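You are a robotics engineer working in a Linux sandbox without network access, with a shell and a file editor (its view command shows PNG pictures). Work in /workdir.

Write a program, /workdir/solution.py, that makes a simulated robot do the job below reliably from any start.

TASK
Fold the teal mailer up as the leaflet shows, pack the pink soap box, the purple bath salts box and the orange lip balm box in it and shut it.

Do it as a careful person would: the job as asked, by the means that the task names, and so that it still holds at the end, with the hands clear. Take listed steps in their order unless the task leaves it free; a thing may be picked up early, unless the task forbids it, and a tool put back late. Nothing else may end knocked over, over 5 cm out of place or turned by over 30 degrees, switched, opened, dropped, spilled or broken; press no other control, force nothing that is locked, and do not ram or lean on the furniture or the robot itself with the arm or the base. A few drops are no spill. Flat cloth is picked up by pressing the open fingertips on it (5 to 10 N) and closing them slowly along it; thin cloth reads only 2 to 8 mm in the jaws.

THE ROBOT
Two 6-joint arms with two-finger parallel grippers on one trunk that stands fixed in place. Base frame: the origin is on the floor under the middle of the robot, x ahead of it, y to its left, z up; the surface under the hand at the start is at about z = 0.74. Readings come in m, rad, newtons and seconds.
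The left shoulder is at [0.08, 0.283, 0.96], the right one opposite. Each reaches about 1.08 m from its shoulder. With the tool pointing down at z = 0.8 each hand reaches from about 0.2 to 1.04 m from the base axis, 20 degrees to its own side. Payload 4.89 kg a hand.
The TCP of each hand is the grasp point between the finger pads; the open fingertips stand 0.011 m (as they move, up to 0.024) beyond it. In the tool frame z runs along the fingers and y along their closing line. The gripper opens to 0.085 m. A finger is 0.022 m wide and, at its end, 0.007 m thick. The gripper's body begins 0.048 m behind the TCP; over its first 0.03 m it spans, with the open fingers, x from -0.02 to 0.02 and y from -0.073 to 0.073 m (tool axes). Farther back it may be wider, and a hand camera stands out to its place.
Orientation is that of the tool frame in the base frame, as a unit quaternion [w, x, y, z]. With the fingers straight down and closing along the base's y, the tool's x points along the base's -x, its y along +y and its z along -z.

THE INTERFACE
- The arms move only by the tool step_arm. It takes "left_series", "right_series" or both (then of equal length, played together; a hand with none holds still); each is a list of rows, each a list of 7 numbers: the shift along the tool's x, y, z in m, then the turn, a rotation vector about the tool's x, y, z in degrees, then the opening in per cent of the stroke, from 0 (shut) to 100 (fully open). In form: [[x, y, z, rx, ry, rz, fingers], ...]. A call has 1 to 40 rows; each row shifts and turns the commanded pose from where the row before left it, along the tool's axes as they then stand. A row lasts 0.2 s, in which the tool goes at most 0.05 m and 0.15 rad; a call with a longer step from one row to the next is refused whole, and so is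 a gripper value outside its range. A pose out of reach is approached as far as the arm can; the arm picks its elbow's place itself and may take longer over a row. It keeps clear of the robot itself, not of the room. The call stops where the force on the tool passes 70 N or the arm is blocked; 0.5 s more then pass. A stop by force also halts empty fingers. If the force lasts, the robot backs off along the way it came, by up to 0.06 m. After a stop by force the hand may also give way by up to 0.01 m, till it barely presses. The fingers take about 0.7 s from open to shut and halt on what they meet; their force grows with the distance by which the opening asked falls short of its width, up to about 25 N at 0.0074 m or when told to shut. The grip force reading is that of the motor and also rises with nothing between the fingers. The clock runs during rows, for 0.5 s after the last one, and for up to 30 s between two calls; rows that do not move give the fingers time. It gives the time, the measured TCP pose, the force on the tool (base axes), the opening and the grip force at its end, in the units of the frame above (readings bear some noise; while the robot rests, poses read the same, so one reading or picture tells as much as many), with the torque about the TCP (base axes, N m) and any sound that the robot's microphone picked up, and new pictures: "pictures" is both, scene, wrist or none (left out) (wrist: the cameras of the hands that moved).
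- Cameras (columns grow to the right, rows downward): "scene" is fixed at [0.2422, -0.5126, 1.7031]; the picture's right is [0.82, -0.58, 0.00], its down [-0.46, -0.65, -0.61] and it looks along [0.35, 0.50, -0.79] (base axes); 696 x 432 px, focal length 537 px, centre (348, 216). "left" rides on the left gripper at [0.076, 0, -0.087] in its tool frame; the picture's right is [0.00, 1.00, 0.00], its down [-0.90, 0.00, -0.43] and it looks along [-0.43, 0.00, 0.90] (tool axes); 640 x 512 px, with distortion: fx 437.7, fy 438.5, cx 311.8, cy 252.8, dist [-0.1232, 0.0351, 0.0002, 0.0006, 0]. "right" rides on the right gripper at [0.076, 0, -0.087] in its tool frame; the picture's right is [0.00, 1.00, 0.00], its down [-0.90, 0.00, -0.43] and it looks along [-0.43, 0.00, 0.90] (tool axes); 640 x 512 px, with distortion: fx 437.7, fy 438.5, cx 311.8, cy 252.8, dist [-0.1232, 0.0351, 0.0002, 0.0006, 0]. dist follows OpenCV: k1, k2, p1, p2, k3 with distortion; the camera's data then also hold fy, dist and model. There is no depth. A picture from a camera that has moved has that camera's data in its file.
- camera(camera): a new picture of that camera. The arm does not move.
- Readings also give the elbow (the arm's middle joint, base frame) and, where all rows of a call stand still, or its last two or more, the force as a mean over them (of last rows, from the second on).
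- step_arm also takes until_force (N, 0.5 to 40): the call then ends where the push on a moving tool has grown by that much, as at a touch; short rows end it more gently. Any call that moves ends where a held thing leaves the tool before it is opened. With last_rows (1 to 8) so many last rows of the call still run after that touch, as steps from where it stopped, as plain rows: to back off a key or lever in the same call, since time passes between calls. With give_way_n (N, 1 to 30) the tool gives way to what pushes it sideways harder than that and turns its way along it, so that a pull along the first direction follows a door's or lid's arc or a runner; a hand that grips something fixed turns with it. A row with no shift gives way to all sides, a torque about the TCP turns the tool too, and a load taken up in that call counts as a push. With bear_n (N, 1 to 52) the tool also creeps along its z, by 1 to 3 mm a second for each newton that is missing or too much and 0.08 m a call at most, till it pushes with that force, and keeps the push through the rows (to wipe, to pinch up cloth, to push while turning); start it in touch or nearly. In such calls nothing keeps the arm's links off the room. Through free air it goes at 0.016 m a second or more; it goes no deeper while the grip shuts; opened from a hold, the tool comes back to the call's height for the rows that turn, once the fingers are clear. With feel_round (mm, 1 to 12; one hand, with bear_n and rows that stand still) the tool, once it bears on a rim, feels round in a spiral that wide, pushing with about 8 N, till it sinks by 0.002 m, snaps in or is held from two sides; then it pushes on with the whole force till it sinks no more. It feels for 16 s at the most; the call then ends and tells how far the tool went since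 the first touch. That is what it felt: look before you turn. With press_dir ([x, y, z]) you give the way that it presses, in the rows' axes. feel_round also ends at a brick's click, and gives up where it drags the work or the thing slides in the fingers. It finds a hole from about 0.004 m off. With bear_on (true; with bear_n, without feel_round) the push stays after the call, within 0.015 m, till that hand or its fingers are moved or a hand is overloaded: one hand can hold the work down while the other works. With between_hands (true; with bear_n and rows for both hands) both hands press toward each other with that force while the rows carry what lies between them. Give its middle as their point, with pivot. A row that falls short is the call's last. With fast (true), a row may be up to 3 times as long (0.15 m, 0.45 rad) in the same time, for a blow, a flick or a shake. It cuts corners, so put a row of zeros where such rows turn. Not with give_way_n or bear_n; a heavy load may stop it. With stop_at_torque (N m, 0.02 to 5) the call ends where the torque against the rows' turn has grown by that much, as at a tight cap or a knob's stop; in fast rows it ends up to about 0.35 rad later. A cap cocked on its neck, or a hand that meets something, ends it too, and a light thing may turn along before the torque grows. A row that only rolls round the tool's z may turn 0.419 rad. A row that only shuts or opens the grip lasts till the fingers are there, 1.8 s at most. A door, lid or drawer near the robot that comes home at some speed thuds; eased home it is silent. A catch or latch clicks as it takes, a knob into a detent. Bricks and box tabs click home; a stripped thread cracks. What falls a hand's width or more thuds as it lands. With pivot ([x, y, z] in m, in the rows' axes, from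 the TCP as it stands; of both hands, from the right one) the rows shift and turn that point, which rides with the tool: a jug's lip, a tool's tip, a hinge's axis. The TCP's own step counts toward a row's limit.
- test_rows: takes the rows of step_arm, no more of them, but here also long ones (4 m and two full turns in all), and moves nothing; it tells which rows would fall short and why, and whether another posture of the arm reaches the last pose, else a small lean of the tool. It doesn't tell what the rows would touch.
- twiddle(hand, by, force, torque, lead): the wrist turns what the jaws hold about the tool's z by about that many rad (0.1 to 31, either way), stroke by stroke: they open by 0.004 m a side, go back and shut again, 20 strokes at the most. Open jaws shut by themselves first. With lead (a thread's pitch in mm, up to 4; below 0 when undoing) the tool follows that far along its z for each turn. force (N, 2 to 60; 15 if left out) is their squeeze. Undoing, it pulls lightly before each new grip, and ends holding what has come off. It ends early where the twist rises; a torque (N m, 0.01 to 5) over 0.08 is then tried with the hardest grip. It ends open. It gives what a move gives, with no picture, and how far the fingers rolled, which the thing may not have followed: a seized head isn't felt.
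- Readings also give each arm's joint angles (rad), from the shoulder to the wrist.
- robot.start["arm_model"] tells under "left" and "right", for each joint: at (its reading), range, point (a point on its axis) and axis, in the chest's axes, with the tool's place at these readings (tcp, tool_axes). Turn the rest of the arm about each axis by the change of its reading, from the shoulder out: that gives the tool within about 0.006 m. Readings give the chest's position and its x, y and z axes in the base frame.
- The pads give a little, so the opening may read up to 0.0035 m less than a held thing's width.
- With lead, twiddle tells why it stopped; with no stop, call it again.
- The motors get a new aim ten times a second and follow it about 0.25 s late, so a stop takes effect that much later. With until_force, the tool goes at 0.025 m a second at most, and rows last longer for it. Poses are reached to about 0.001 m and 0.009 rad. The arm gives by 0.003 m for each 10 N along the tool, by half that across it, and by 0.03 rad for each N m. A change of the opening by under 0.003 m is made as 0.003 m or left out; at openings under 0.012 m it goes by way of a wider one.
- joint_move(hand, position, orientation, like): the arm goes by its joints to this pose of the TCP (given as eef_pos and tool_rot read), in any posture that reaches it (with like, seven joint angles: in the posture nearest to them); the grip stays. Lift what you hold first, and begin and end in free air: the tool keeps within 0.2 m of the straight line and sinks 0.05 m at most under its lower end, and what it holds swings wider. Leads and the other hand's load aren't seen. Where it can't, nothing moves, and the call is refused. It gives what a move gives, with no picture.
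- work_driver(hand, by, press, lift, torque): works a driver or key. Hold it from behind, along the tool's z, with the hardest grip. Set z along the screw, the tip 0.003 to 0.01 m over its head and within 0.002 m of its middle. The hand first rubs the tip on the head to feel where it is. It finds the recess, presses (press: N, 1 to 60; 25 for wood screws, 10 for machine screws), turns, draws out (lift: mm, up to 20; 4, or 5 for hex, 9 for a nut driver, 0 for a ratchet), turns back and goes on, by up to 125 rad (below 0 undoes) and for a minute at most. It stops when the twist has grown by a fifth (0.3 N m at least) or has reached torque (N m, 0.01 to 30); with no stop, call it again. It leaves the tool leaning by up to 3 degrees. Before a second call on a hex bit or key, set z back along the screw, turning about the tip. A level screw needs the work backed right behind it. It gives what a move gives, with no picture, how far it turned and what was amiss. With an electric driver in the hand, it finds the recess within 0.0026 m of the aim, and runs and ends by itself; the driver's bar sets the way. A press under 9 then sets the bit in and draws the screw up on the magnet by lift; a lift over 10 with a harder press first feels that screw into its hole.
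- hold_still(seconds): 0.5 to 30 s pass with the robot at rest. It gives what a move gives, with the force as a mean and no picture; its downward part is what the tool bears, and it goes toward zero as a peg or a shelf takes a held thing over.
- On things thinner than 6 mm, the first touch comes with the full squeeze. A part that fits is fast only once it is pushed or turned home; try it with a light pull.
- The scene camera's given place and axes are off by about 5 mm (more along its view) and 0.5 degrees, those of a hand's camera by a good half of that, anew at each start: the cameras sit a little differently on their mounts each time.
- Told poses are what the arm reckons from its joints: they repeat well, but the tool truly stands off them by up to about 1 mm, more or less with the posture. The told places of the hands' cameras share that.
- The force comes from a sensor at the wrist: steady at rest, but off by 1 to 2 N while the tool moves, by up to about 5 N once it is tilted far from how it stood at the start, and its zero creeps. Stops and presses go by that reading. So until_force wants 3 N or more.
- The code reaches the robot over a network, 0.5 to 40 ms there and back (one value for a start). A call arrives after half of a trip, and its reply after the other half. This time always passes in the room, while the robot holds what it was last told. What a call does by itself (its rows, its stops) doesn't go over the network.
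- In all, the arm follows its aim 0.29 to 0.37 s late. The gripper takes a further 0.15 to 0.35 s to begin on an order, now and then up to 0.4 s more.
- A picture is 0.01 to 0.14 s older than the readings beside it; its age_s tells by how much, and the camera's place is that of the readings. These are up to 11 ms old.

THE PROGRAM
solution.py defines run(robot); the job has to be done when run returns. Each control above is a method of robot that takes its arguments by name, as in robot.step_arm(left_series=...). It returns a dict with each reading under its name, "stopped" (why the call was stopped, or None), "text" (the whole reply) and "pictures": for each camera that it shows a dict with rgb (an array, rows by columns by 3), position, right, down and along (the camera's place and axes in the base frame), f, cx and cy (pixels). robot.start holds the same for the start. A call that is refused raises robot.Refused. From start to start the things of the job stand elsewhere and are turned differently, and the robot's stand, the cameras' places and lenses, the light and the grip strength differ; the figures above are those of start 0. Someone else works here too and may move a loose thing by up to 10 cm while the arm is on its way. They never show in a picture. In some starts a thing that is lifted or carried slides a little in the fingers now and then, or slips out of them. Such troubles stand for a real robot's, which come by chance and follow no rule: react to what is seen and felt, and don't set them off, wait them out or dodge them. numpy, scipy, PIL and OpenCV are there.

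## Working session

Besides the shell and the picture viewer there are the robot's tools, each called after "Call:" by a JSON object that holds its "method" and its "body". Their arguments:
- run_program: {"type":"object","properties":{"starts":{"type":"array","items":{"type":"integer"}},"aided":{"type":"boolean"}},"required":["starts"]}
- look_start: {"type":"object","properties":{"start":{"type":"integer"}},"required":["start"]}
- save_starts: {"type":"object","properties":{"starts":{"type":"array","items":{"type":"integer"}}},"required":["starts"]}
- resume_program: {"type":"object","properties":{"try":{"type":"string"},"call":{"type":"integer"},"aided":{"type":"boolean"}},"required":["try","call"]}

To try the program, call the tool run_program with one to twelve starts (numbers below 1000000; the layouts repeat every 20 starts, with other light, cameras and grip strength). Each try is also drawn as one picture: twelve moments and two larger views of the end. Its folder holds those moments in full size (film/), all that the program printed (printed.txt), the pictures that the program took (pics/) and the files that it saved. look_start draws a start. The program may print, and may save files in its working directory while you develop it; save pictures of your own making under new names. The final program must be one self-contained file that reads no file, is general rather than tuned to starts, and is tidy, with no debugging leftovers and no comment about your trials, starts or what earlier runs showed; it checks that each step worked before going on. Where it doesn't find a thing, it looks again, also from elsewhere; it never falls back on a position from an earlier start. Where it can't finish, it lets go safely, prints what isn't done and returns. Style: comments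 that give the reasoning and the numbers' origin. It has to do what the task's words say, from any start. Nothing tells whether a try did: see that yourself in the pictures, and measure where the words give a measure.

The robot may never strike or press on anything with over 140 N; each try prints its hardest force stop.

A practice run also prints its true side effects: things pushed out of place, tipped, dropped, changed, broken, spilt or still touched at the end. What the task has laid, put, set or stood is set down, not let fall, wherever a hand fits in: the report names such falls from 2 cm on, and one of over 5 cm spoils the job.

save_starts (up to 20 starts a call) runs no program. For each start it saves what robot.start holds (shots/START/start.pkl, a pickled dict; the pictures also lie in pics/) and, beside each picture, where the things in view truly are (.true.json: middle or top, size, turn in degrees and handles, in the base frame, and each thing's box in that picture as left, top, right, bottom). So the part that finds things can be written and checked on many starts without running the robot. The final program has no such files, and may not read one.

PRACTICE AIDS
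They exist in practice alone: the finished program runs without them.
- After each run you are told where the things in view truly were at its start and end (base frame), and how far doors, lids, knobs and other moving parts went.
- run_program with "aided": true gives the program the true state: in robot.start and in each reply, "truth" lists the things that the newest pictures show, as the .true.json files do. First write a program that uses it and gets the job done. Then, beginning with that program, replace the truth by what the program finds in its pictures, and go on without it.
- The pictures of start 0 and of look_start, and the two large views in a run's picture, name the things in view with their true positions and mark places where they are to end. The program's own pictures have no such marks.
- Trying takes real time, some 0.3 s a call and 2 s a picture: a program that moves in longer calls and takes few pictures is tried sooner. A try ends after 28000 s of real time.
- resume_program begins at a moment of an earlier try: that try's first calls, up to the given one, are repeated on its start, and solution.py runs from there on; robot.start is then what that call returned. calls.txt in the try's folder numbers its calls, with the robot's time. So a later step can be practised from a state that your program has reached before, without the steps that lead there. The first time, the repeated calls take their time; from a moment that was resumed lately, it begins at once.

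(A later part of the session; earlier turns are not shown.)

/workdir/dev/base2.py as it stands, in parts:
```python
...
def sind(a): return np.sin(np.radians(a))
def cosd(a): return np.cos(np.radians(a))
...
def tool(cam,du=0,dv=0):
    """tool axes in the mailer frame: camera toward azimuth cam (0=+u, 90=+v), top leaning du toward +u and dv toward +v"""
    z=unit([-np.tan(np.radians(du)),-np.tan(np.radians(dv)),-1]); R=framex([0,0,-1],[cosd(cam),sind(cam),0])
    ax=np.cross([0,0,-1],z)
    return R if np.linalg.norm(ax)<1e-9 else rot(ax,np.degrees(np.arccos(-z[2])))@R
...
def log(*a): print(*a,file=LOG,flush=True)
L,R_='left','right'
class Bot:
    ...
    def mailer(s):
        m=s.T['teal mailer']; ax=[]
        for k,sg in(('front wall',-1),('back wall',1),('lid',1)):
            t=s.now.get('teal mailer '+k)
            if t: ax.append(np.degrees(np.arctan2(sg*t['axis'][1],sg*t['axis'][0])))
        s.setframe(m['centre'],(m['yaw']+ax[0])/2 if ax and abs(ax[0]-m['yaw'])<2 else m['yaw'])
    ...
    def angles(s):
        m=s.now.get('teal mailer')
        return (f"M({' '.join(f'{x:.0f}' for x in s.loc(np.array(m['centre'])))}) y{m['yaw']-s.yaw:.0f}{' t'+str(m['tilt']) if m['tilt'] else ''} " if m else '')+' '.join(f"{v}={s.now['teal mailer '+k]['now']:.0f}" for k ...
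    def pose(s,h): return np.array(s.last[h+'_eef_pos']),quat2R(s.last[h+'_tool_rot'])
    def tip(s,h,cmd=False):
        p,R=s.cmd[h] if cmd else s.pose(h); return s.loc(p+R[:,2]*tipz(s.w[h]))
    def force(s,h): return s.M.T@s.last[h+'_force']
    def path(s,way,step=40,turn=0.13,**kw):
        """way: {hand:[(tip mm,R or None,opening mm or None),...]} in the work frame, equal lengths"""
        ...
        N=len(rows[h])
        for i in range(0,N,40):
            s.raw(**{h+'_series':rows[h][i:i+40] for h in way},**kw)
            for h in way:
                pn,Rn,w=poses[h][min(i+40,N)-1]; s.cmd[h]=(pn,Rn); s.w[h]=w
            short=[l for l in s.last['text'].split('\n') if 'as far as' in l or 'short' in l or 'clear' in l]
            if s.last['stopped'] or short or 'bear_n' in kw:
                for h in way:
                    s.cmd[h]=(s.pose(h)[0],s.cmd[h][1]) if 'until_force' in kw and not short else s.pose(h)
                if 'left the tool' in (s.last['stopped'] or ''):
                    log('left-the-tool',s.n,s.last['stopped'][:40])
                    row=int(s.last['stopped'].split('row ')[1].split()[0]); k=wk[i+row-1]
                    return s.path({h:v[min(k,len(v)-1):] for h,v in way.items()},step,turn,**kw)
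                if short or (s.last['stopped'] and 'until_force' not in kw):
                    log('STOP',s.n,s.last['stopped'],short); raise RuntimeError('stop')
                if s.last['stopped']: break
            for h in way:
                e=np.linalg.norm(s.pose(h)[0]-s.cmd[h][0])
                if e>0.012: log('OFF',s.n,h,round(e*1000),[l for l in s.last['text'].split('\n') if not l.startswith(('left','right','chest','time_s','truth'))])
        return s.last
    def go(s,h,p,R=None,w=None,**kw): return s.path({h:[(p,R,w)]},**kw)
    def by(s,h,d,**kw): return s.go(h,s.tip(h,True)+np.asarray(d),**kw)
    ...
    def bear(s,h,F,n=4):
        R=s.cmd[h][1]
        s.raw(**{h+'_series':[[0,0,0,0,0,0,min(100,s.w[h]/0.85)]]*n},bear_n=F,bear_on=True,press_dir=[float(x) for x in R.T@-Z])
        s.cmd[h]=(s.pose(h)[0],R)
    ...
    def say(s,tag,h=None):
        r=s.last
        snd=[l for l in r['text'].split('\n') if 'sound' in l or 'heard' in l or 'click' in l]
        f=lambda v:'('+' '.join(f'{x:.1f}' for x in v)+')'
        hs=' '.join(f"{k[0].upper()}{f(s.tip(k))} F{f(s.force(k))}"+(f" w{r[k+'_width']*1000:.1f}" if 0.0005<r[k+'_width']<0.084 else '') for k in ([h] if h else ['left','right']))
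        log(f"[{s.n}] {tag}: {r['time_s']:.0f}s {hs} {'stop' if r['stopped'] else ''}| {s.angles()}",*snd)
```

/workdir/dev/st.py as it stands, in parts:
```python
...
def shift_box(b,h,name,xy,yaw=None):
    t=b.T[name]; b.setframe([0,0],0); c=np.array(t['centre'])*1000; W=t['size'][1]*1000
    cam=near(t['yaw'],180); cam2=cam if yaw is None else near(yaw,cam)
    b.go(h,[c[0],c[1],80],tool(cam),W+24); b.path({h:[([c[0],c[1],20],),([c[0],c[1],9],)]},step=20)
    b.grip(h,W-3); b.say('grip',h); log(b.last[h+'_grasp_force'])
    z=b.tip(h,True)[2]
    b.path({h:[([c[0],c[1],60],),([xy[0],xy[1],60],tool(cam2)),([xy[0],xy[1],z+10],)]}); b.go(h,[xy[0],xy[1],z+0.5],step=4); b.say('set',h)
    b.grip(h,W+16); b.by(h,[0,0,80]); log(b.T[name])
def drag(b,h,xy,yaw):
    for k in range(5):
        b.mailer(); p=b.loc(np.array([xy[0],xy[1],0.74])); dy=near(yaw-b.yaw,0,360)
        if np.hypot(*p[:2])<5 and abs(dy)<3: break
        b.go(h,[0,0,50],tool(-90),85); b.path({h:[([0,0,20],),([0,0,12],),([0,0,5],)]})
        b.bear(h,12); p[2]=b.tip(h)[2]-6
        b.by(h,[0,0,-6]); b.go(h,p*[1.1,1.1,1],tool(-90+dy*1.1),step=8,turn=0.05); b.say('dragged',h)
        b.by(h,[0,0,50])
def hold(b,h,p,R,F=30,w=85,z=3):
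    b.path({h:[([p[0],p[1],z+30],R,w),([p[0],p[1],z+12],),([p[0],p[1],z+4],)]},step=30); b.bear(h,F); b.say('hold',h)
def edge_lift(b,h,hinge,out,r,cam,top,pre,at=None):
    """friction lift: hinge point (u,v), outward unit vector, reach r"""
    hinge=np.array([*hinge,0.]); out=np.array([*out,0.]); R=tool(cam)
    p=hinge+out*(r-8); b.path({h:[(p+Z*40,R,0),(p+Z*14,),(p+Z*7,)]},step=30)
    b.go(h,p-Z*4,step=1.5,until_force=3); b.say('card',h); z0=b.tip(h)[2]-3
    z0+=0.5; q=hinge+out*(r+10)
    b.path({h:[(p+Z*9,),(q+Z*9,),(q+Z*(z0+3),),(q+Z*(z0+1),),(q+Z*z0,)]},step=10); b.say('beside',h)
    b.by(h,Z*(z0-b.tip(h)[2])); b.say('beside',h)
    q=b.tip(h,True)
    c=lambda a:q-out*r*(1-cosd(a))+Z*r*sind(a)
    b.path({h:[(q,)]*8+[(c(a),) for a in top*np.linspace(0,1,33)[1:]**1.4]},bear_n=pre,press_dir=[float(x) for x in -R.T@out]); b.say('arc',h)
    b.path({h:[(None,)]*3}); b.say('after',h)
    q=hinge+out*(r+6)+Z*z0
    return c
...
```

Call:
{"method": "resume_program", "body": {"try": "019_start19", "call": 29, "aided": true}}

```text
start 19: the program ran to its end; ended at 72 s after 27 calls; force stops 0; side effects: gift is still touched; picture: runs/020_start19/film.png
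truly, at the start (base frame, m): teal mailer middle [0.442, 0.231, 0.741], turned -87.0 degrees; pink soap box middle [0.66, 0.445, 0.75], turned 78.0 degrees; teal mailer inside top [0.446, 0.232, 0.743], turned -87.0 degrees; purple bath salts box middle [0.641, 0.035, 0.749], turned -85.0 degrees; orange lip balm box middle [0.652, -0.165, 0.749], turned -42.0 degrees; teal mailer left lid wing middle [0.613, 0.347, 0.741], turned to 0.0 degrees (shut 90.0, open 0.0); teal mailer left back ear middle [0.523, 0.351, 0.741], turned to 0.0 degrees (shut 90.0, open 0.0); teal mailer right lid wing middle [0.625, 0.136, 0.741], turned to 0.0 degrees (shut 90.0, open 0.0); teal mailer right inner wall middle [0.454, 0.034, 0.741], turned to 0.0 degrees (shut 90.0, open 0.0); teal mailer right back ear middle [0.536, 0.121, 0.741], turned to 0.0 degrees (shut 90.0, open 0.0); teal mailer right wall top middle [0.452, 0.07, 0.741], turned to 0.0 degrees (shut 90.0, open 0.0); teal mailer left wall top middle [0.433, 0.393, 0.741], turned to 0.0 degrees (shut 90.0, open 0.0); teal mailer left inner wall middle [0.431, 0.428, 0.741], turned to 0.0 degrees (shut 90.0, open 0.0); teal mailer left outer wall middle [0.435, 0.357, 0.741], turned to -0.0 degrees (shut 90.0, open 0.0); teal mailer lid middle [0.619, 0.241, 0.741], turned to -0.0 degrees (shut 90.0, open 0.0); mailer leaflet middle [0.877, -0.288, 0.873], turned -89.0 degrees
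truly, at the end (base frame, m): teal mailer middle [0.443, 0.157, 0.741], turned -88.0 degrees; pink soap box middle [0.66, 0.445, 0.75], turned 78.0 degrees; teal mailer inside top [0.447, 0.157, 0.743], turned -88.0 degrees; purple bath salts box middle [0.64, -0.08, 0.749], turned 0.0 degrees; teal mailer front wall middle [0.354, 0.154, 0.741], turned to -0.0 degrees (shut 90.0, open 0.0); teal mailer back wall middle [0.532, 0.16, 0.742], turned to 0.0 degrees (shut 90.0, open 0.0); teal mailer left front ear middle [0.352, 0.269, 0.742], turned to 0.0 degrees (shut 90.0, open 0.0); teal mailer right outer wall middle [0.447, 0.031, 0.742], turned to 0.1 degrees (shut 90.0, open 0.0); teal mailer left outer wall middle [0.439, 0.283, 0.742], turned to 0.0 degrees (shut 90.0, open 0.0); teal mailer right back ear middle [0.534, 0.045, 0.742], turned to 0.0 degrees (shut 90.0, open 0.0); teal mailer left back ear middle [0.527, 0.274, 0.742], turned to 0.0 degrees (shut 90.0, open 0.0); teal mailer right front ear middle [0.359, 0.039, 0.742], turned to 0.0 degrees (shut 90.0, open 0.0); teal mailer lid middle [0.619, 0.162, 0.742], turned to -0.0 degrees (shut 90.0, open 0.0); teal mailer right wall top middle [0.448, -0.005, 0.742], turned to 0.0 degrees (shut 90.0, open 0.0); teal mailer left wall top middle [0.438, 0.319, 0.742], turned to 0.0 degrees (shut 90.0, open 0.0); teal mailer right lid wing middle [0.623, 0.056, 0.742], turned to 0.1 degrees (shut 90.0, open 0.0)
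truly, parts that move: teal mailer left lid wing turns from 90 (shut) to 0 (open) degrees: 0 at the start, 0 to 0 on the way, 0 at the end; teal mailer left back ear turns from 90 (shut) to 0 (open) degrees: 0 at the start, 0 to 0 on the way, 0 at the end; teal mailer right lid wing turns from 90 (shut) to 0 (open) degrees: 0 at the start, 0 to 0.1 on the way, 0.1 at the end; teal mailer right inner wall turns from 90 (shut) to 0 (open) degrees: 0 at the start, 0 to 0 on the way, 0 at the end; teal mailer right back ear turns from 90 (shut) to 0 (open) degrees: 0 at the start, 0 to 0 on the way, 0 at the end; teal mailer right wall top turns from 90 (shut) to 0 (open) degrees: 0 at the start, 0 to 0 on the way, 0 at the end; teal mailer left wall top turns from 90 (shut) to 0 (open) degrees: 0 at the start, 0 to 0 on the way, 0 at the end; teal mailer left inner wall turns from 90 (shut) to 0 (open) degrees: 0 at the start, 0 to 0 on the way, 0 at the end
```

```bash
cd /workdir; dev/L
```

```text
[0] start: 44s L(-24.8 -131.2 0.4) F(-0.1 0.0 0.3) R(-0.2 14.0 5.5) F(6.1 -7.9 29.4) | M(0 0 1) y-0 
[1] beside: 45s L(-24.9 -131.3 0.6) F(0.2 -0.2 0.3) | M(0 0 1) y-0 
[2] bear: 46s L(-25.3 -123.9 2.4) F(-0.2 -4.3 5.7) | M(0 0 1) y-0 
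[3] bear: 48s L(-25.7 -120.5 2.5) F(-0.2 -3.7 5.9) | M(0 0 1) y-0 
[4] bear: 49s L(-25.1 -116.0 2.6) F(-0.1 -4.2 6.4) | M(0 0 1) y-0 
[5] up: 50s L(-25.4 -113.3 2.8) F(0.0 -1.7 3.7) | M(0 0 1) y-0 
[6] up: 51s L(-25.6 -111.8 2.7) F(-0.2 -2.2 3.5) | M(0 0 1) y-0 
[7] up: 52s L(-25.9 -109.0 2.9) F(-0.5 -0.6 -0.1) | M(0 0 1) y-0 
[8] up: 52s L(-25.4 -105.4 4.4) F(-0.0 -0.6 0.2) | M(0 0 1) y-0 
[10] beside: 54s L(-25.4 -130.5 0.3) F(-0.0 -0.4 0.2) | M(0 0 1) y-0 
[11] bear: 56s L(-25.9 -125.0 0.1) F(-2.0 -6.1 1.6) | M(-1 1 1) y-0 
[12] bear: 57s L(-26.1 -124.7 -0.0) F(-0.9 -9.4 2.6) | M(-1 1 1) y-0 
[13] bear: 59s L(-26.1 -124.6 -0.0) F(-0.4 -10.1 2.7) | M(-1 1 1) y-0 
[14] up: 60s L(-26.3 -124.3 0.1) F(-0.8 -9.7 -0.2) | M(-1 2 1) y-0 
[15] up: 60s L(-26.1 -124.0 1.2) F(-0.4 -9.7 -0.3) | M(-1 2 1) y-0 
[16] up: 61s L(-26.2 -123.8 2.5) F(-0.8 -10.0 -0.6) | M(-1 2 1) y-0 F=2
[17] up: 62s L(-26.3 -123.8 2.5) F(-0.5 -9.9 -0.3) | M(-1 2 1) y-0 F=2
[19] beside: 64s L(-23.6 -127.5 2.7) F(-0.0 -0.3 0.0) | M(-1 2 1) y-0 
[20] bear: 66s L(-23.9 -117.3 2.7) F(-0.3 -1.2 1.2) | M(-1 2 1) y-0 
[21] bear: 67s L(-23.8 -110.3 2.8) F(-0.5 -1.6 1.6) | M(-1 2 1) y-0 
[22] bear: 68s L(-23.3 -102.4 2.7) F(-0.3 -0.9 1.5) | M(-1 2 1) y-0 
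[23] up: 69s L(-23.7 -99.7 3.6) F(-0.7 -0.8 0.2) | M(-1 2 1) y-0 
[24] up: 70s L(-24.2 -96.8 4.8) F(-0.3 -0.4 0.1) | M(-1 2 1) y-0 
[25] up: 71s L(-23.6 -93.3 5.0) F(-0.0 -0.4 -0.1) | M(-1 2 1) y-0 
[26] up: 72s L(-23.9 -89.5 6.6) F(-0.6 -0.5 -0.1) | M(-1 2 1) y-0 
```

```bash
cd /workdir
python3 - <<'E'
s=open('dev/base2.py').read()
s=s.replace("""                e=np.linalg.norm(s.pose(h)[0]-s.cmd[h][0])
""","""                e=np.linalg.norm(s.pose(h)[0]-s.cmd[h][0])
                if 0.0015<e and np.linalg.norm(s.last[h+'_force'])<2.5: s.cmd[h]=(s.pose(h)[0],s.cmd[h][1])
""")
s=s.replace("if 'until_force' in kw and not short else s.pose(h)","if ('until_force' in kw or not s.last['stopped']) and not short else s.pose(h)")
open('dev/base2.py','w').write(s)
E
cat > dev/e.py <<'E'
def run(robot):
    b=Bot(robot); b.mailer(); h=L; W=40; R=tool(-180,0,-9); pd=[float(x) for x in R.T@[0,1,0]]
    off=R[:,1]*np.sign(R[1,1])*W/2   # from the lifting finger's inner corner to the centre
    b.by(h,[0,0,20]); b.go(h,[-25,-131,20]+off,R,W); 
    b.go(h,[-25,-127,5]+off); b.go(h,[-25,-127,-5]+off,step=1.5,until_force=3); b.say('table',h); z0=b.tip(h)[2]-off[2]; log(z0)
    for dz,F in ((1.8,8),(1.0,8),(0.5,8),(1.0,5)):
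        q=np.array([-25,-126,z0+dz])+off; b.path({h:[(q+Z*5,),(q+Z*2,),(q,)]}); log('corner',b.tip(h)-off)
        b.path({h:[(None,)]*8},bear_n=F,press_dir=pd); b.say('bear',h); log('corner',b.tip(h)-off)
        q=b.tip(h,True); r=65
        if b.force(h)[1]<-4:
            c=lambda a:q+[0,r*(1-cosd(a)),r*sind(a)]
            b.path({h:[(c(a),) for a in np.linspace(0,7,5)]}); b.say('arc',h); log('corner',b.tip(h)-off)
            b.path({h:[(c(a),) for a in np.linspace(7,0,5)]}); b.say('back',h)
        b.path({h:[([-25,-135,4]+off,),([-25,-135,15]+off,)]})
E
cat dev/base2.py dev/st.py dev/e.py > solution.py
```

```text
(no output)
```

Call:
{"method": "resume_program", "body": {"try": "019_start19", "call": 29, "aided": true}}

```text
start 19: the program ran to its end; ended at 74 s after 20 calls; force stops 0; side effects: gift is still touched; picture: runs/021_start19/film.png
truly, at the start (base frame, m): teal mailer middle [0.442, 0.231, 0.741], turned -87.0 degrees; pink soap box middle [0.66, 0.445, 0.75], turned 78.0 degrees; teal mailer inside top [0.446, 0.232, 0.743], turned -87.0 degrees; purple bath salts box middle [0.641, 0.035, 0.749], turned -85.0 degrees; orange lip balm box middle [0.652, -0.165, 0.749], turned -42.0 degrees; teal mailer left lid wing middle [0.613, 0.347, 0.741], turned to 0.0 degrees (shut 90.0, open 0.0); teal mailer left back ear middle [0.523, 0.351, 0.741], turned to 0.0 degrees (shut 90.0, open 0.0); teal mailer right lid wing middle [0.625, 0.136, 0.741], turned to 0.0 degrees (shut 90.0, open 0.0); teal mailer right inner wall middle [0.454, 0.034, 0.741], turned to 0.0 degrees (shut 90.0, open 0.0); teal mailer right back ear middle [0.536, 0.121, 0.741], turned to 0.0 degrees (shut 90.0, open 0.0); teal mailer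 right wall top middle [0.452, 0.07, 0.741], turned to 0.0 degrees (shut 90.0, open 0.0); teal mailer left wall top middle [0.433, 0.393, 0.741], turned to 0.0 degrees (shut 90.0, open 0.0); teal mailer left inner wall middle [0.431, 0.428, 0.741], turned to 0.0 degrees (shut 90.0, open 0.0); teal mailer left outer wall middle [0.435, 0.357, 0.741], turned to -0.0 degrees (shut 90.0, open 0.0); teal mailer lid middle [0.619, 0.241, 0.741], turned to -0.0 degrees (shut 90.0, open 0.0); mailer leaflet middle [0.877, -0.288, 0.873], turned -89.0 degrees
truly, at the end (base frame, m): teal mailer middle [0.442, 0.156, 0.741], turned -88.0 degrees; pink soap box middle [0.66, 0.445, 0.75], turned 78.0 degrees; teal mailer inside top [0.446, 0.157, 0.743], turned -88.0 degrees; purple bath salts box middle [0.64, -0.08, 0.749], turned 0.0 degrees; teal mailer front wall middle [0.353, 0.153, 0.741], turned to -0.0 degrees (shut 90.0, open 0.0); teal mailer back wall middle [0.531, 0.16, 0.742], turned to 0.0 degrees (shut 90.0, open 0.0); teal mailer left front ear middle [0.35, 0.268, 0.742], turned to 0.0 degrees (shut 90.0, open 0.0); teal mailer left outer wall middle [0.437, 0.282, 0.742], turned to 0.1 degrees (shut 90.0, open 0.0); teal mailer right outer wall middle [0.446, 0.03, 0.742], turned to 0.1 degrees (shut 90.0, open 0.0); teal mailer right back ear middle [0.534, 0.045, 0.742], turned to 0.0 degrees (shut 90.0, open 0.0); teal mailer right front ear middle [0.358, 0.038, 0.742], turned to 0.0 degrees (shut 90.0, open 0.0); teal mailer lid middle [0.618, 0.163, 0.742], turned to -0.0 degrees (shut 90.0, open 0.0); teal mailer right wall top middle [0.448, -0.005, 0.742], turned to 0.0 degrees (shut 90.0, open 0.0); teal mailer left lid wing middle [0.615,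 0.269, 0.742], turned to 0.0 degrees (shut 90.0, open 0.0); teal mailer right lid wing middle [0.622, 0.057, 0.742], turned to 0.1 degrees (shut 90.0, open 0.0); teal mailer left inner wall middle [0.435, 0.353, 0.742], turned to 0.0 degrees (shut 90.0, open 0.0)
truly, parts that move: teal mailer left lid wing turns from 90 (shut) to 0 (open) degrees: 0 at the start, 0 to 0 on the way, 0 at the end; teal mailer left back ear turns from 90 (shut) to 0 (open) degrees: 0 at the start, 0 to 0 on the way, 0 at the end; teal mailer right lid wing turns from 90 (shut) to 0 (open) degrees: 0 at the start, 0 to 0.1 on the way, 0.1 at the end; teal mailer right inner wall turns from 90 (shut) to 0 (open) degrees: 0 at the start, 0 to 0 on the way, 0 at the end; teal mailer right back ear turns from 90 (shut) to 0 (open) degrees: 0 at the start, 0 to 0 on the way, 0 at the end; teal mailer right wall top turns from 90 (shut) to 0 (open) degrees: 0 at the start, 0 to 0 on the way, 0 at the end; teal mailer left wall top turns from 90 (shut) to 0 (open) degrees: 0 at the start, 0 to 0 on the way, 0 at the end; teal mailer left inner wall turns from 90 (shut) to 0 (open) degrees: 0 at the start, 0 to 0 on the way, 0 at the end
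```

```bash
cd /workdir; dev/L
```

```text
[4] table: 49s L(-25.6 -107.5 4.1) F(0.5 -0.4 0.9) w39.9 stop| M(0 0 1) y-0 
0.9379541867346557
corner [ -24.4822 -125.7911    2.338 ]
[6] bear: 52s L(-24.9 -94.5 6.6) F(0.6 -2.3 3.5) w39.9 | M(0 0 1) y-0 
corner [ -24.9196 -114.2977    3.4328]
corner [ -24.6656 -126.2156    1.3328]
[9] bear: 57s L(-25.0 -97.1 5.9) F(0.0 -4.7 6.4) w40.5 | M(0 0 1) y-0 
corner [ -25.0141 -116.8252    2.8131]
[10] arc: 59s L(-24.8 -95.6 12.9) F(-0.1 -0.6 0.2) w39.9 | M(0 0 1) y-0 
corner [ -24.7597 -115.3412    9.7428]
[11] back: 61s L(-24.7 -95.6 6.3) F(-0.8 -2.3 5.8) w39.9 | M(0 0 1) y-0 
corner [ -24.9204 -125.0052    0.7328]
[14] bear: 65s L(-25.4 -100.3 3.5) F(-2.0 -7.3 4.7) w40.8 | M(0 0 1) y-0 
corner [ -25.4302 -120.0749    0.4038]
[15] arc: 67s L(-25.7 -98.7 9.8) F(-1.1 -5.7 -1.0) w40.5 | M(0 1 1) y-0 F=5
corner [ -25.7065 -118.4668    6.7184]
[16] back: 68s L(-25.6 -99.5 3.7) F(-2.2 -4.9 3.3) w40.5 | M(0 1 1) y-0 
corner [ -25.1966 -126.1647    1.738 ]
[19] bear: 73s L(-25.3 -98.4 5.9) F(0.1 -1.7 3.0) w39.9 | M(0 1 1) y-0 
corner [ -25.2918 -118.121     2.7277]
```

View /workdir/view/grip.png

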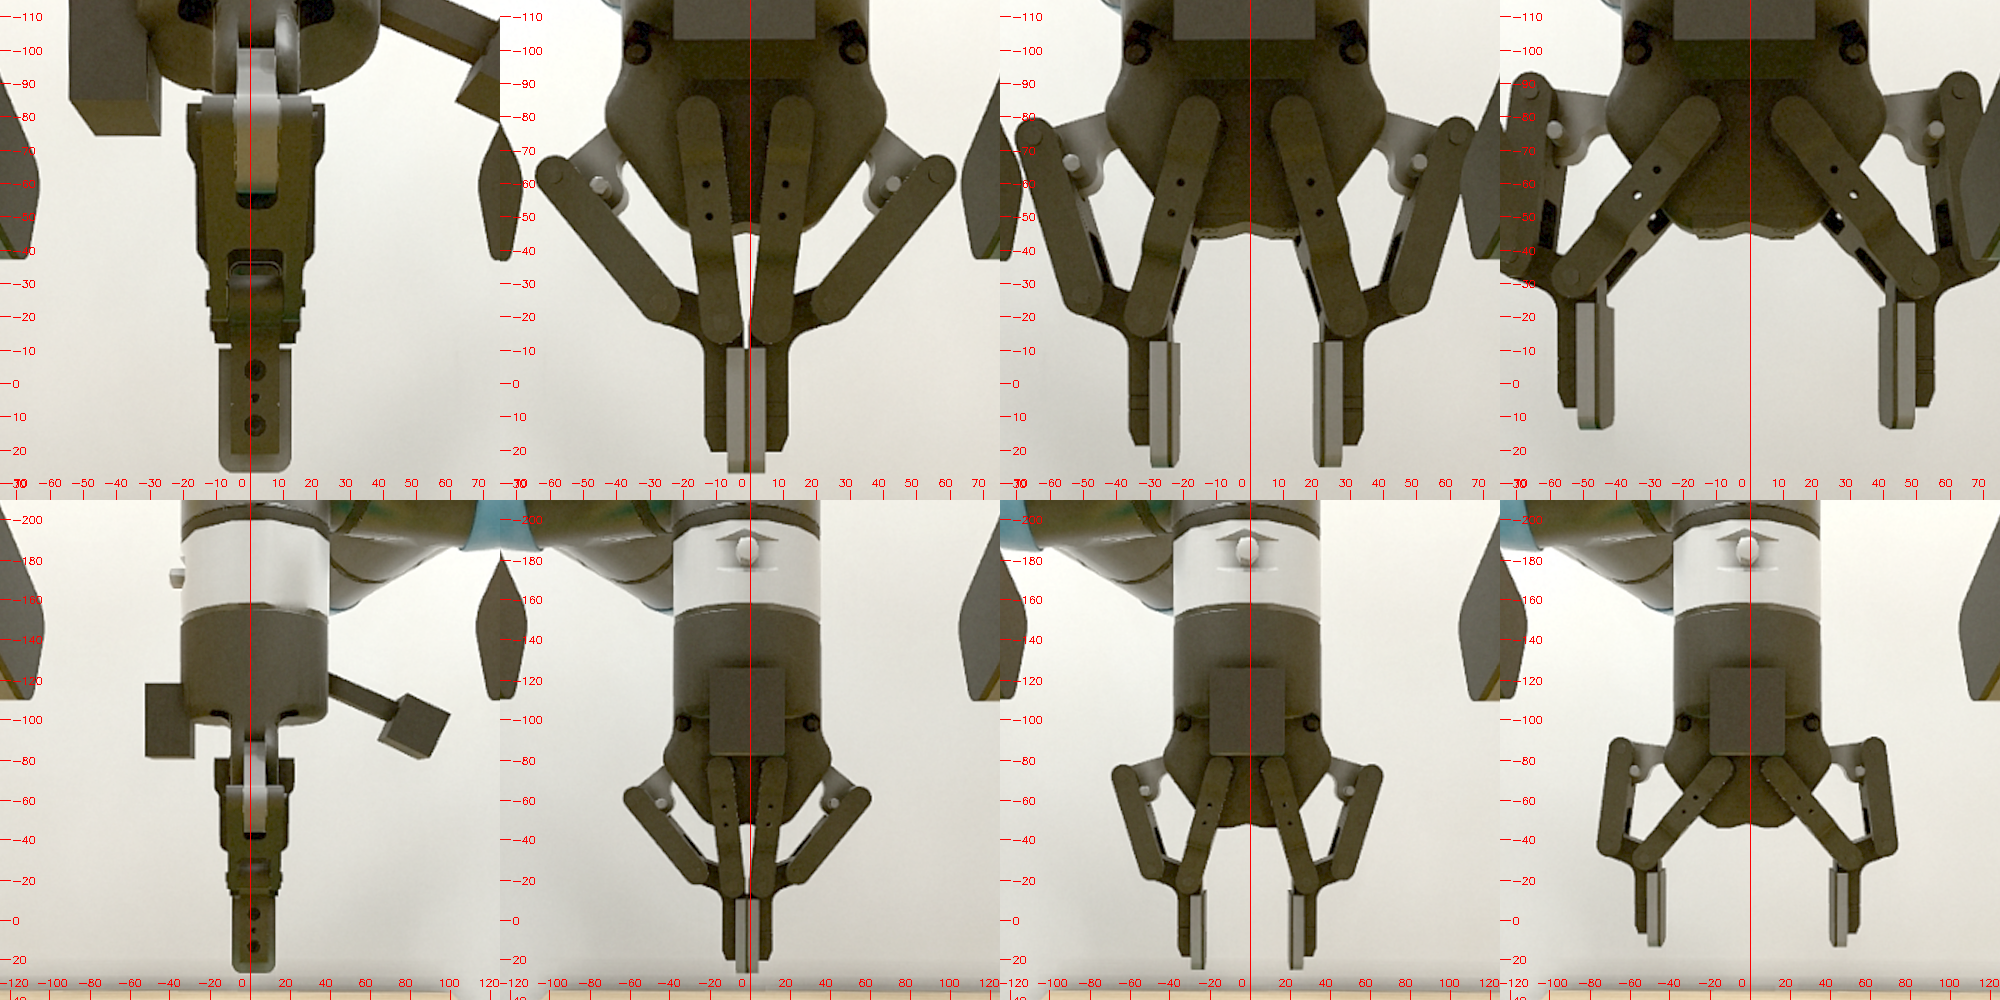

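```bash
cd /workdir; cat > dev/e.py <<'E'
def run(robot):
    b=Bot(robot); b.mailer(); h=L; b.by(h,[0,0,20])
    for W,tilt,F in ((0,0,8),(0,4,8),(0,4,11),(0,-4,8),(85,-3,8),(85,-3,11),(50,-5,8),(0,0,11)):
        R=tool(-180,0,tilt); pd=[float(x) for x in R.T@[0,1,0]]
        off=R[:,1]*np.sign(R[1,1])*(W/2 if W else -6)
        b.mailer()
        b.go(h,[-25,-126,20]+off,R,W); b.go(h,[-25,-126,3]+off,step=8); b.bear(h,3,5); b.say(f'=== {W} {tilt} {F}',h)
        b.path({h:[(None,)]*8},bear_n=F,press_dir=pd); log('corner',b.tip(h)-off,b.force(h),b.angles())
        q=b.tip(h,True); r=65
        if b.force(h)[1]<-5:
            c=lambda a:q+[0,r*(1-cosd(a)),r*sind(a)]
            b.path({h:[(c(a),) for a in np.linspace(0,9,7)]}); log('corner',b.tip(h)-off,b.force(h),'edge z',round(65*sind(b.A['F']),1),b.angles())
            b.path({h:[(c(a),) for a in np.linspace(9,2,5)]})
        b.path({h:[([-25,-135,4]+off,),([-25,-135,15]+off,)]}); log('rest',b.A['F'])
E
cat dev/base2.py dev/st.py dev/e.py > solution.py
```

```text
(no output)
```

Call:
{"method": "resume_program", "body": {"try": "019_start19", "call": 29, "aided": true}}

```text
start 19: the program ran to its end; ended at 131 s after 57 calls; force stops 0; side effects: gift is still touched; picture: runs/022_start19/film.png
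truly, at the start (base frame, m): teal mailer middle [0.442, 0.231, 0.741], turned -87.0 degrees; pink soap box middle [0.66, 0.445, 0.75], turned 78.0 degrees; teal mailer inside top [0.446, 0.232, 0.743], turned -87.0 degrees; purple bath salts box middle [0.641, 0.035, 0.749], turned -85.0 degrees; orange lip balm box middle [0.652, -0.165, 0.749], turned -42.0 degrees; teal mailer left lid wing middle [0.613, 0.347, 0.741], turned to 0.0 degrees (shut 90.0, open 0.0); teal mailer left back ear middle [0.523, 0.351, 0.741], turned to 0.0 degrees (shut 90.0, open 0.0); teal mailer right lid wing middle [0.625, 0.136, 0.741], turned to 0.0 degrees (shut 90.0, open 0.0); teal mailer right inner wall middle [0.454, 0.034, 0.741], turned to 0.0 degrees (shut 90.0, open 0.0); teal mailer right back ear middle [0.536, 0.121, 0.741], turned to 0.0 degrees (shut 90.0, open 0.0); teal mailer right wall top middle [0.452, 0.07, 0.741], turned to 0.0 degrees (shut 90.0, open 0.0); teal mailer left wall top middle [0.433, 0.393, 0.741], turned to 0.0 degrees (shut 90.0, open 0.0); teal mailer left inner wall middle [0.431, 0.428, 0.741], turned to 0.0 degrees (shut 90.0, open 0.0); teal mailer left outer wall middle [0.435, 0.357, 0.741], turned to -0.0 degrees (shut 90.0, open 0.0); teal mailer lid middle [0.619, 0.241, 0.741], turned to -0.0 degrees (shut 90.0, open 0.0); mailer leaflet middle [0.877, -0.288, 0.873], turned -89.0 degrees
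truly, at the end (base frame, m): teal mailer middle [0.444, 0.157, 0.741], turned -88.0 degrees; pink soap box middle [0.66, 0.445, 0.75], turned 78.0 degrees; teal mailer inside top [0.448, 0.157, 0.743], turned -88.0 degrees; purple bath salts box middle [0.64, -0.08, 0.749], turned 0.0 degrees; teal mailer front wall middle [0.355, 0.155, 0.742], turned to 1.3 degrees (shut 90.0, open 0.0); teal mailer back wall middle [0.533, 0.16, 0.741], turned to 0.0 degrees (shut 90.0, open 0.0); teal mailer left front ear middle [0.353, 0.27, 0.742], turned to 0.0 degrees (shut 90.0, open 0.0); teal mailer right outer wall middle [0.447, 0.031, 0.742], turned to 0.1 degrees (shut 90.0, open 0.0); teal mailer left outer wall middle [0.44, 0.283, 0.742], turned to 0.0 degrees (shut 90.0, open 0.0); teal mailer right back ear middle [0.535, 0.045, 0.742], turned to 0.0 degrees (shut 90.0, open 0.0); teal mailer right front ear middle [0.359, 0.04, 0.742], turned to 0.0 degrees (shut 90.0, open 0.0); teal mailer lid middle [0.62, 0.162, 0.741], turned to -0.0 degrees (shut 90.0, open 0.0); teal mailer right wall top middle [0.448, -0.005, 0.742], turned to -0.0 degrees (shut 90.0, open 0.0); teal mailer right lid wing middle [0.623, 0.056, 0.742], turned to 0.1 degrees (shut 90.0, open 0.0); teal mailer left lid wing middle [0.617, 0.268, 0.742], turned to 0.0 degrees (shut 90.0, open 0.0); teal mailer right inner wall middle [0.449, -0.04, 0.742], turned to -0.0 degrees (shut 90.0, open 0.0)
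truly, parts that move: teal mailer left lid wing turns from 90 (shut) to 0 (open) degrees: 0 at the start, 0 to 0 on the way, 0 at the end; teal mailer left back ear turns from 90 (shut) to 0 (open) degrees: 0 at the start, 0 to 0 on the way, 0 at the end; teal mailer right lid wing turns from 90 (shut) to 0 (open) degrees: 0 at the start, 0 to 0.1 on the way, 0.1 at the end; teal mailer right inner wall turns from 90 (shut) to 0 (open) degrees: 0 at the start, 0 to 0 on the way, -0 at the end; teal mailer right back ear turns from 90 (shut) to 0 (open) degrees: 0 at the start, 0 to 0 on the way, 0 at the end; teal mailer right wall top turns from 90 (shut) to 0 (open) degrees: 0 at the start, 0 to 0 on the way, -0 at the end; teal mailer left wall top turns from 90 (shut) to 0 (open) degrees: 0 at the start, 0 to 0 on the way, 0 at the end; teal mailer left inner wall turns from 90 (shut) to 0 (open) degrees: 0 at the start, 0 to 0 on the way, -0 at the end
```

```bash
cd /workdir; dev/L
```

```text
[4] === 0 0 8: 48s L(-25.8 -131.9 0.9) F(0.3 -0.5 0.4) | M(0 0 1) y-0 
corner [ -25.8543 -119.6931    0.0557] [-1.4649 -7.0501  1.5   ] M(0 0 1) y-0 
corner [ -25.8206 -118.7937    9.5557] [-1.1315 -6.162  -1.6   ] edge z 9.3 M(0 1 1) y-0 F=8
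rest 1.2
[11] === 0 4 8: 59s L(-25.1 -131.5 -0.1) F(-0.7 1.0 2.6) | M(0 0 1) y-0 
corner [ -24.8602 -120.8602   -0.4976] [ 1.0408 -6.9438  4.9   ] M(0 0 1) y-0 
corner [ -25.1538 -119.7834    7.5049] [-1.4238 -5.9509 -1.6   ] edge z 8.7 M(0 0 1) y-0 F=8
rest 1.0
[18] === 0 4 11: 70s L(-24.4 -131.9 0.2) F(-0.5 0.6 2.7) | M(0 0 1) y0 
corner [ -24.6467 -120.2729   -0.3899] [ -1.6562 -10.952    6.3   ] M(0 0 1) y0 
corner [ -25.0945 -118.6575    7.4101] [-1.0721 -8.3696 -2.    ] edge z 8.5 M(-1 1 1) y0 F=8
rest 1.3
[25] === 0 -4 8: 81s L(-24.4 -131.7 0.0) F(-0.3 0.0 1.0) | M(0 0 1) y0 
corner [ -25.0631 -120.1884    0.5186] [-1.1396 -7.3669  1.8   ] M(0 0 1) y0 
corner [ -25.2579 -118.9476    9.2208] [-0.7495 -7.6797 -1.6   ] edge z 10.2 M(0 0 1) y0 F=9
rest 1.1
[32] === 85 -3 8: 92s L(-24.4 -83.0 2.5) F(-0.4 -0.3 2.4) | M(0 0 1) y0 
corner [ -24.7555 -120.0992   -0.3816] [ 1.3753 -6.9483  3.9   ] M(0 0 1) y0 
corner [ -24.8562 -119.618     7.9222] [-1.2266 -6.9639 -2.2   ] edge z 8.8 M(0 0 1) y0 F=8
rest 1.3
[39] === 85 -3 11: 102s L(-25.5 -84.1 2.7) F(-0.3 0.3 1.9) | M(0 0 1) y0 
corner [ -25.3641 -119.8947   -0.1822] [-1.0208 -9.8721  3.3   ] M(0 0 1) y0 
corner [ -25.4435 -119.2298    7.9206] [-1.1013 -9.2691 -1.6   ] edge z 9.6 M(0 0 1) y0 F=8
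rest 1.2
[46] === 50 -5 8: 113s L(-24.9 -100.4 2.4) F(-0.9 1.0 2.6) w50.4 | M(0 0 1) y0 
corner [ -24.7649 -120.3091   -0.1585] [ 0.9593 -7.435   4.1   ] M(0 0 1) y0 
corner [ -25.1105 -119.839     7.8464] [ 1.2916 -6.4453 -1.7   ] edge z 9.0 M(0 0 1) y0 F=8
rest 1.2
[53] === 0 0 11: 124s L(-25.1 -132.1 -0.1) F(-0.5 0.1 0.3) | M(0 0 1) y0 
corner [ -25.0434 -120.3267   -0.2443] [  1.5551 -10.6561   5.5   ] M(0 0 1) y0 
corner [ -25.2809 -119.5213    8.2566] [-0.8884 -8.8758 -1.    ] edge z 9.3 M(0 0 1) y0 F=8
rest 1.3
```

```bash
cd /workdir
python3 - <<'E'
s=open('dev/st.py').read()
a=s.index("def edge_lift")
s=s[:a]+'''class Flap:
    """poses for the finger whose inner face carries a panel's free edge"""
    def __init__(s,hinge,out,r,cam):
        s.h=np.array([*hinge,1.5]); s.o=np.array([*out,0.]); s.r=r; s.cam=cam
    def dirn(s,a): return s.o*cosd(a)+Z*sind(a)
    def R(s,tilt): return tool(s.cam,tilt*s.o[0],tilt*s.o[1])
    def at(s,a,tilt,depth,w,shift=0):
        edge=s.h+s.r*s.dirn(a)+1.5*s.dirn(a-90)
        corner=edge-depth*s.dirn(max(a,90-tilt))
        return (corner+s.dirn(180-tilt)*w/2+shift,s.R(tilt),w)
    def seq(s,keys,da,shift=0):
        k=np.array(keys,float); A=np.linspace(k[0,0],k[-1,0],int(abs(k[-1,0]-k[0,0])/da)+2)[1:]; o=np.argsort(k[:,0])
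        return [s.at(a,*[np.interp(a,k[o,0],k[o,i]) for i in (1,2,3)],shift) for a in A]
def engage(b,h,f,F=8):
    p,R,w=f.at(0,5,0,50,f.o*4)
    b.path({h:[(p+Z*40,R,w),(p+Z*14,),(p+Z*7,),(p+Z*3,)]},step=30); b.bear(h,3,6); b.say('table',h)
    b.path({h:[(None,)]*8},bear_n=F,press_dir=[float(x) for x in -R.T@f.o]); b.say('edge',h)
    d=b.tip(h,True)-f.at(0,5,0,50)[0]; log('shift',d); return d
def front(b):
    b.mailer(); b.path({L:[([-22,-110,100],tool(-180),50)],R_:[([0,16,60],tool(-90,0,18),85)]})
    hold(b,R_,(0,16),tool(-90,0,18))
    f=Flap((-22,-56.5),(0,-1),65,-180); d=engage(b,L,f)
    b.path({L:f.seq([(0,5,0,50),(10,5,0,50),(30,22,0,50)],2,d)}); b.say('lift')
    b.path({L:f.seq([(30,22,0,50),(60,25,16,40),(90,30,16,26)],4,d)}); b.say('push')
    b.path({L:f.seq([(90,30,16,26),(135,35,16,26)],4,d)}); b.say('push')
    b.path({L:f.seq([(135,35,16,26),(66,20,16,40)],8,d)}); b.say('rel',L)
    b.by(L,[0,-20,50]); b.by(R_,[0,0,30]); b.say('done')
def back(b):
    b.mailer()
    b.path({L:[([-200,-50,120],tool(-180),50),([-200,200,120],),([0,270,60],)],R_:[([0,10,40],tool(-90,0,0),85)]})
    hold(b,R_,(0,10),tool(-90,0,0))
    f=Flap((0,56.5),(0,1),233.5,-180); d=engage(b,L,f,6)
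    for k in ([(0,5,0,50),(4,5,0,50)],[(4,5,0,50),(15,5,0,50)],[(15,5,0,50),(45,8,0,50)],[(45,8,0,50),(62,10,20,50)],[(62,10,20,50),(30,8,20,50)]):
        b.path({L:f.seq(k,0.6 if k[0][0]<10 else 2,d)}); b.say('lift',L)
    b.path({R_:[([0,10,90],),([180,0,90],tool(0,20,0))]}); hold(b,R_,(180,0),tool(0,20,0)); b.mailer()
    for k in ([(30,8,20,50),(90,10,22,50)],[(90,10,22,50),(120,10,22,50)],[(120,10,22,50),(135,10,22,50)],[(135,10,22,50),(140,10,22,50)],[(140,10,22,50),(66,10,22,50)]):
        b.path({L:f.seq(k,2.5)}); b.say('push')
    b.by(L,[0,0,60]); b.by(R_,[0,0,60]); b.say('done')
def run(robot):
    b=Bot(robot)
    shift_box(b,R_,'purple bath salts box',(640,-80),0)
    b.go(L,[500,450,200]); drag(b,R_,(0.44,0.15),-90); front(b); back(b)
'''
open('dev/st.py','w').write(s)
E
cat > dev/e.py <<'E'
def run(robot):
    b=Bot(robot); front(b); back(b)
E
cat dev/base2.py dev/st.py dev/e.py > solution.py
```

```text
(no output)
```

Call:
{"method": "resume_program", "body": {"try": "018_start19", "call": 22, "aided": true}}

```text
start 19: the program ran to its end; ended at 118 s after 34 calls; force stops 0; side effects: none; picture: runs/023_start19/film.png
truly, at the start (base frame, m): teal mailer middle [0.442, 0.231, 0.741], turned -87.0 degrees; pink soap box middle [0.66, 0.445, 0.75], turned 78.0 degrees; teal mailer inside top [0.446, 0.232, 0.743], turned -87.0 degrees; purple bath salts box middle [0.641, 0.035, 0.749], turned -85.0 degrees; orange lip balm box middle [0.652, -0.165, 0.749], turned -42.0 degrees; teal mailer left lid wing middle [0.613, 0.347, 0.741], turned to 0.0 degrees (shut 90.0, open 0.0); teal mailer left back ear middle [0.523, 0.351, 0.741], turned to 0.0 degrees (shut 90.0, open 0.0); teal mailer right lid wing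 middle [0.625, 0.136, 0.741], turned to 0.0 degrees (shut 90.0, open 0.0); teal mailer right inner wall middle [0.454, 0.034, 0.741], turned to 0.0 degrees (shut 90.0, open 0.0); teal mailer right back ear middle [0.536, 0.121, 0.741], turned to 0.0 degrees (shut 90.0, open 0.0); teal mailer right wall top middle [0.452, 0.07, 0.741], turned to 0.0 degrees (shut 90.0, open 0.0); teal mailer left wall top middle [0.433, 0.393, 0.741], turned to 0.0 degrees (shut 90.0, open 0.0); teal mailer left inner wall middle [0.431, 0.428, 0.741], turned to 0.0 degrees (shut 90.0, open 0.0); teal mailer left outer wall middle [0.435, 0.357, 0.741], turned to -0.0 degrees (shut 90.0, open 0.0); teal mailer lid middle [0.619, 0.241, 0.741], turned to -0.0 degrees (shut 90.0, open 0.0); mailer leaflet middle [0.877, -0.288, 0.873], turned -89.0 degrees
truly, at the end (base frame, m): teal mailer middle [0.448, 0.157, 0.742], turned -89.0 degrees; pink soap box middle [0.66, 0.445, 0.75], turned 78.0 degrees; teal mailer inside top [0.452, 0.157, 0.743], turned -89.0 degrees; purple bath salts box middle [0.64, -0.08, 0.749], turned 0.0 degrees; teal mailer right inner wall middle [0.452, -0.04, 0.741], turned to 0.2 degrees (shut 90.0, open 0.0); teal mailer right wall top middle [0.452, -0.005, 0.742], turned to -0.2 degrees (shut 90.0, open 0.0); teal mailer right outer wall middle [0.451, 0.031, 0.742], turned to 0.0 degrees (shut 90.0, open 0.0); teal mailer right front ear middle [0.363, 0.04, 0.742], turned to 0.0 degrees (shut 90.0, open 0.0); teal mailer right back ear middle [0.538, 0.044, 0.742], turned to 0.0 degrees (shut 90.0, open 0.0); teal mailer right lid wing middle [0.627, 0.055, 0.742], turned to -0.0 degrees (shut 90.0, open 0.0); teal mailer front wall middle [0.359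, 0.155, 0.742], turned to 0.2 degrees (shut 90.0, open 0.0); teal mailer back wall middle [0.537, 0.159, 0.742], turned to 0.7 degrees (shut 90.0, open 0.0); teal mailer lid middle [0.624, 0.161, 0.742], turned to -1.2 degrees (shut 90.0, open 0.0); teal mailer left lid wing middle [0.622, 0.267, 0.742], turned to -0.0 degrees (shut 90.0, open 0.0); teal mailer left back ear middle [0.532, 0.274, 0.742], turned to 0.0 degrees (shut 90.0, open 0.0); teal mailer tuck flap middle [0.708, 0.163, 0.742], turned to 0.7 degrees (shut 90.0, open 0.0)
truly, parts that move: teal mailer left lid wing turns from 90 (shut) to 0 (open) degrees: 0 at the start, 0 to 0 on the way, -0 at the end; teal mailer left back ear turns from 90 (shut) to 0 (open) degrees: 0 at the start, 0 to 0 on the way, 0 at the end; teal mailer right lid wing turns from 90 (shut) to 0 (open) degrees: 0 at the start, 0 to 0.1 on the way, -0 at the end; teal mailer right inner wall turns from 90 (shut) to 0 (open) degrees: 0 at the start, 0 to 0.3 on the way, 0.2 at the end; teal mailer right back ear turns from 90 (shut) to 0 (open) degrees: 0 at the start, 0 to 0 on the way, 0 at the end; teal mailer right wall top turns from 90 (shut) to 0 (open) degrees: 0 at the start, -0.2 to 0 on the way, -0.2 at the end; teal mailer left wall top turns from 90 (shut) to 0 (open) degrees: 0 at the start, 0 to 0 on the way, 0 at the end; teal mailer left inner wall turns from 90 (shut) to 0 (open) degrees: 0 at the start, 0 to 0 on the way, 0 at the end
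```

```bash
cd /workdir; dev/L
```

```text
[3] hold: 38s R(-0.4 15.9 5.3) F(6.1 -8.0 29.2) | M(0 0 1) y-0 
[5] table: 41s L(-21.9 -101.3 2.9) F(0.2 -0.5 0.7) w49.5 | M(0 0 1) y-0 
[6] edge: 44s L(-22.2 -93.9 2.5) F(-1.7 -7.1 1.5) w50.4 | M(0 1 1) y-0 
shift [-0.1918  2.9017  0.358 ]
[7] lift: 47s L(-22.0 -85.7 42.2) F(0.7 -0.6 0.6) w49.5 R(-0.6 17.7 5.1) F(2.2 -5.0 28.7) | M(0 2 1) y-0 
[8] push: 51s L(-22.2 -46.1 57.7) F(0.7 -10.3 -0.3) w27.3 R(-0.3 17.8 5.6) F(2.7 -0.1 29.3) | M(0 2 1) y-0 
OFF 9 left 14 ['head pan, tilt: [0.192, 0.915]']
[9] push: 54s L(-20.8 -19.2 54.3) F(2.3 -39.2 14.7) w26.7 R(0.4 23.1 5.5) F(0.9 20.0 30.2) | M(-1 7 1) y-1 
[10] rel: 57s L(-22.2 -59.2 52.5) F(-1.0 -8.0 0.2) w39.9 | M(-1 7 1) y-1 
left-the-tool 12 stopped in row 1 (right hand): the held 
[13] done: 59s L(-21.9 -76.6 102.2) F(0.5 -0.2 0.2) w40.5 R(-0.6 15.8 35.1) F(0.5 0.3 -0.1) | M(-1 6 1) y-1 
[16] hold: 67s R(-0.3 9.4 2.4) F(4.0 -6.2 29.2) | M(0 0 1) y-0 
[18] table: 71s L(-0.2 269.8 2.6) F(-1.1 -0.4 3.4) w51.3 | M(0 0 1) y-0 
[19] edge: 74s L(0.1 265.5 2.7) F(-0.6 7.3 0.7) w50.1 | M(0 0 1) y-0 
shift [0.1021 0.207  0.558 ]
[20] lift: 76s L(0.3 264.7 18.6) F(-0.8 7.4 -0.8) w50.1 | M(0 0 1) y-0 B=2 lid=3
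[21] lift: 81s L(0.0 256.9 62.2) F(-1.6 5.2 0.1) w49.5 | M(0 0 1) y-0 B=8 lid=9 tuck=4
[22] lift: 84s L(0.8 195.0 168.5) F(-0.2 0.3 -0.6) w49.2 | M(0 0 1) y-0 
[23] lift: 87s L(0.0 140.4 191.1) F(-0.6 0.1 -0.3) w48.9 | M(0 0 1) y-0 
[24] lift: 91s L(-0.4 232.2 101.0) F(-0.5 -0.3 -0.1) w48.9 | M(0 1 1) y-0 
OFF 25 right 13 ['head pan, tilt: [0.192, 0.915]']
[27] hold: 98s R(179.6 -0.0 6.0) F(2.2 -6.7 28.6) | M(0 1 2) y-0 
[28] push: 103s L(-0.5 32.9 215.7) F(-0.5 0.7 -0.2) w49.2 R(179.6 -0.8 5.9) F(2.4 -5.7 28.7) | M(0 0 2) y-0 
[29] push: 106s L(-0.4 -72.5 189.7) F(-0.8 0.2 -0.5) w48.9 R(179.6 -0.8 5.9) F(1.8 -5.9 28.5) | M(0 0 2) y-0 
[30] push: 108s L(-0.7 -115.9 156.1) F(-0.6 0.2 -0.4) w48.9 R(179.6 -0.8 5.9) F(2.2 -6.0 28.5) | M(0 0 2) y-0 
[31] push: 110s L(-0.2 -128.1 142.8) F(-0.9 0.3 0.0) w48.9 R(179.6 -0.8 5.9) F(2.4 -5.7 28.5) | M(0 0 2) y-0 
[32] push: 116s L(-0.1 124.7 196.9) F(-0.7 -0.3 -0.7) w48.9 R(179.5 -0.7 5.9) F(2.0 -6.0 29.6) | M(0 0 2) y-0 
[34] done: 118s L(-0.3 125.2 256.4) F(-0.7 -0.1 -1.4) w49.2 R(180.0 -1.9 54.7) F(1.2 -0.4 -0.7) | M(0 0 2) y-0 
```

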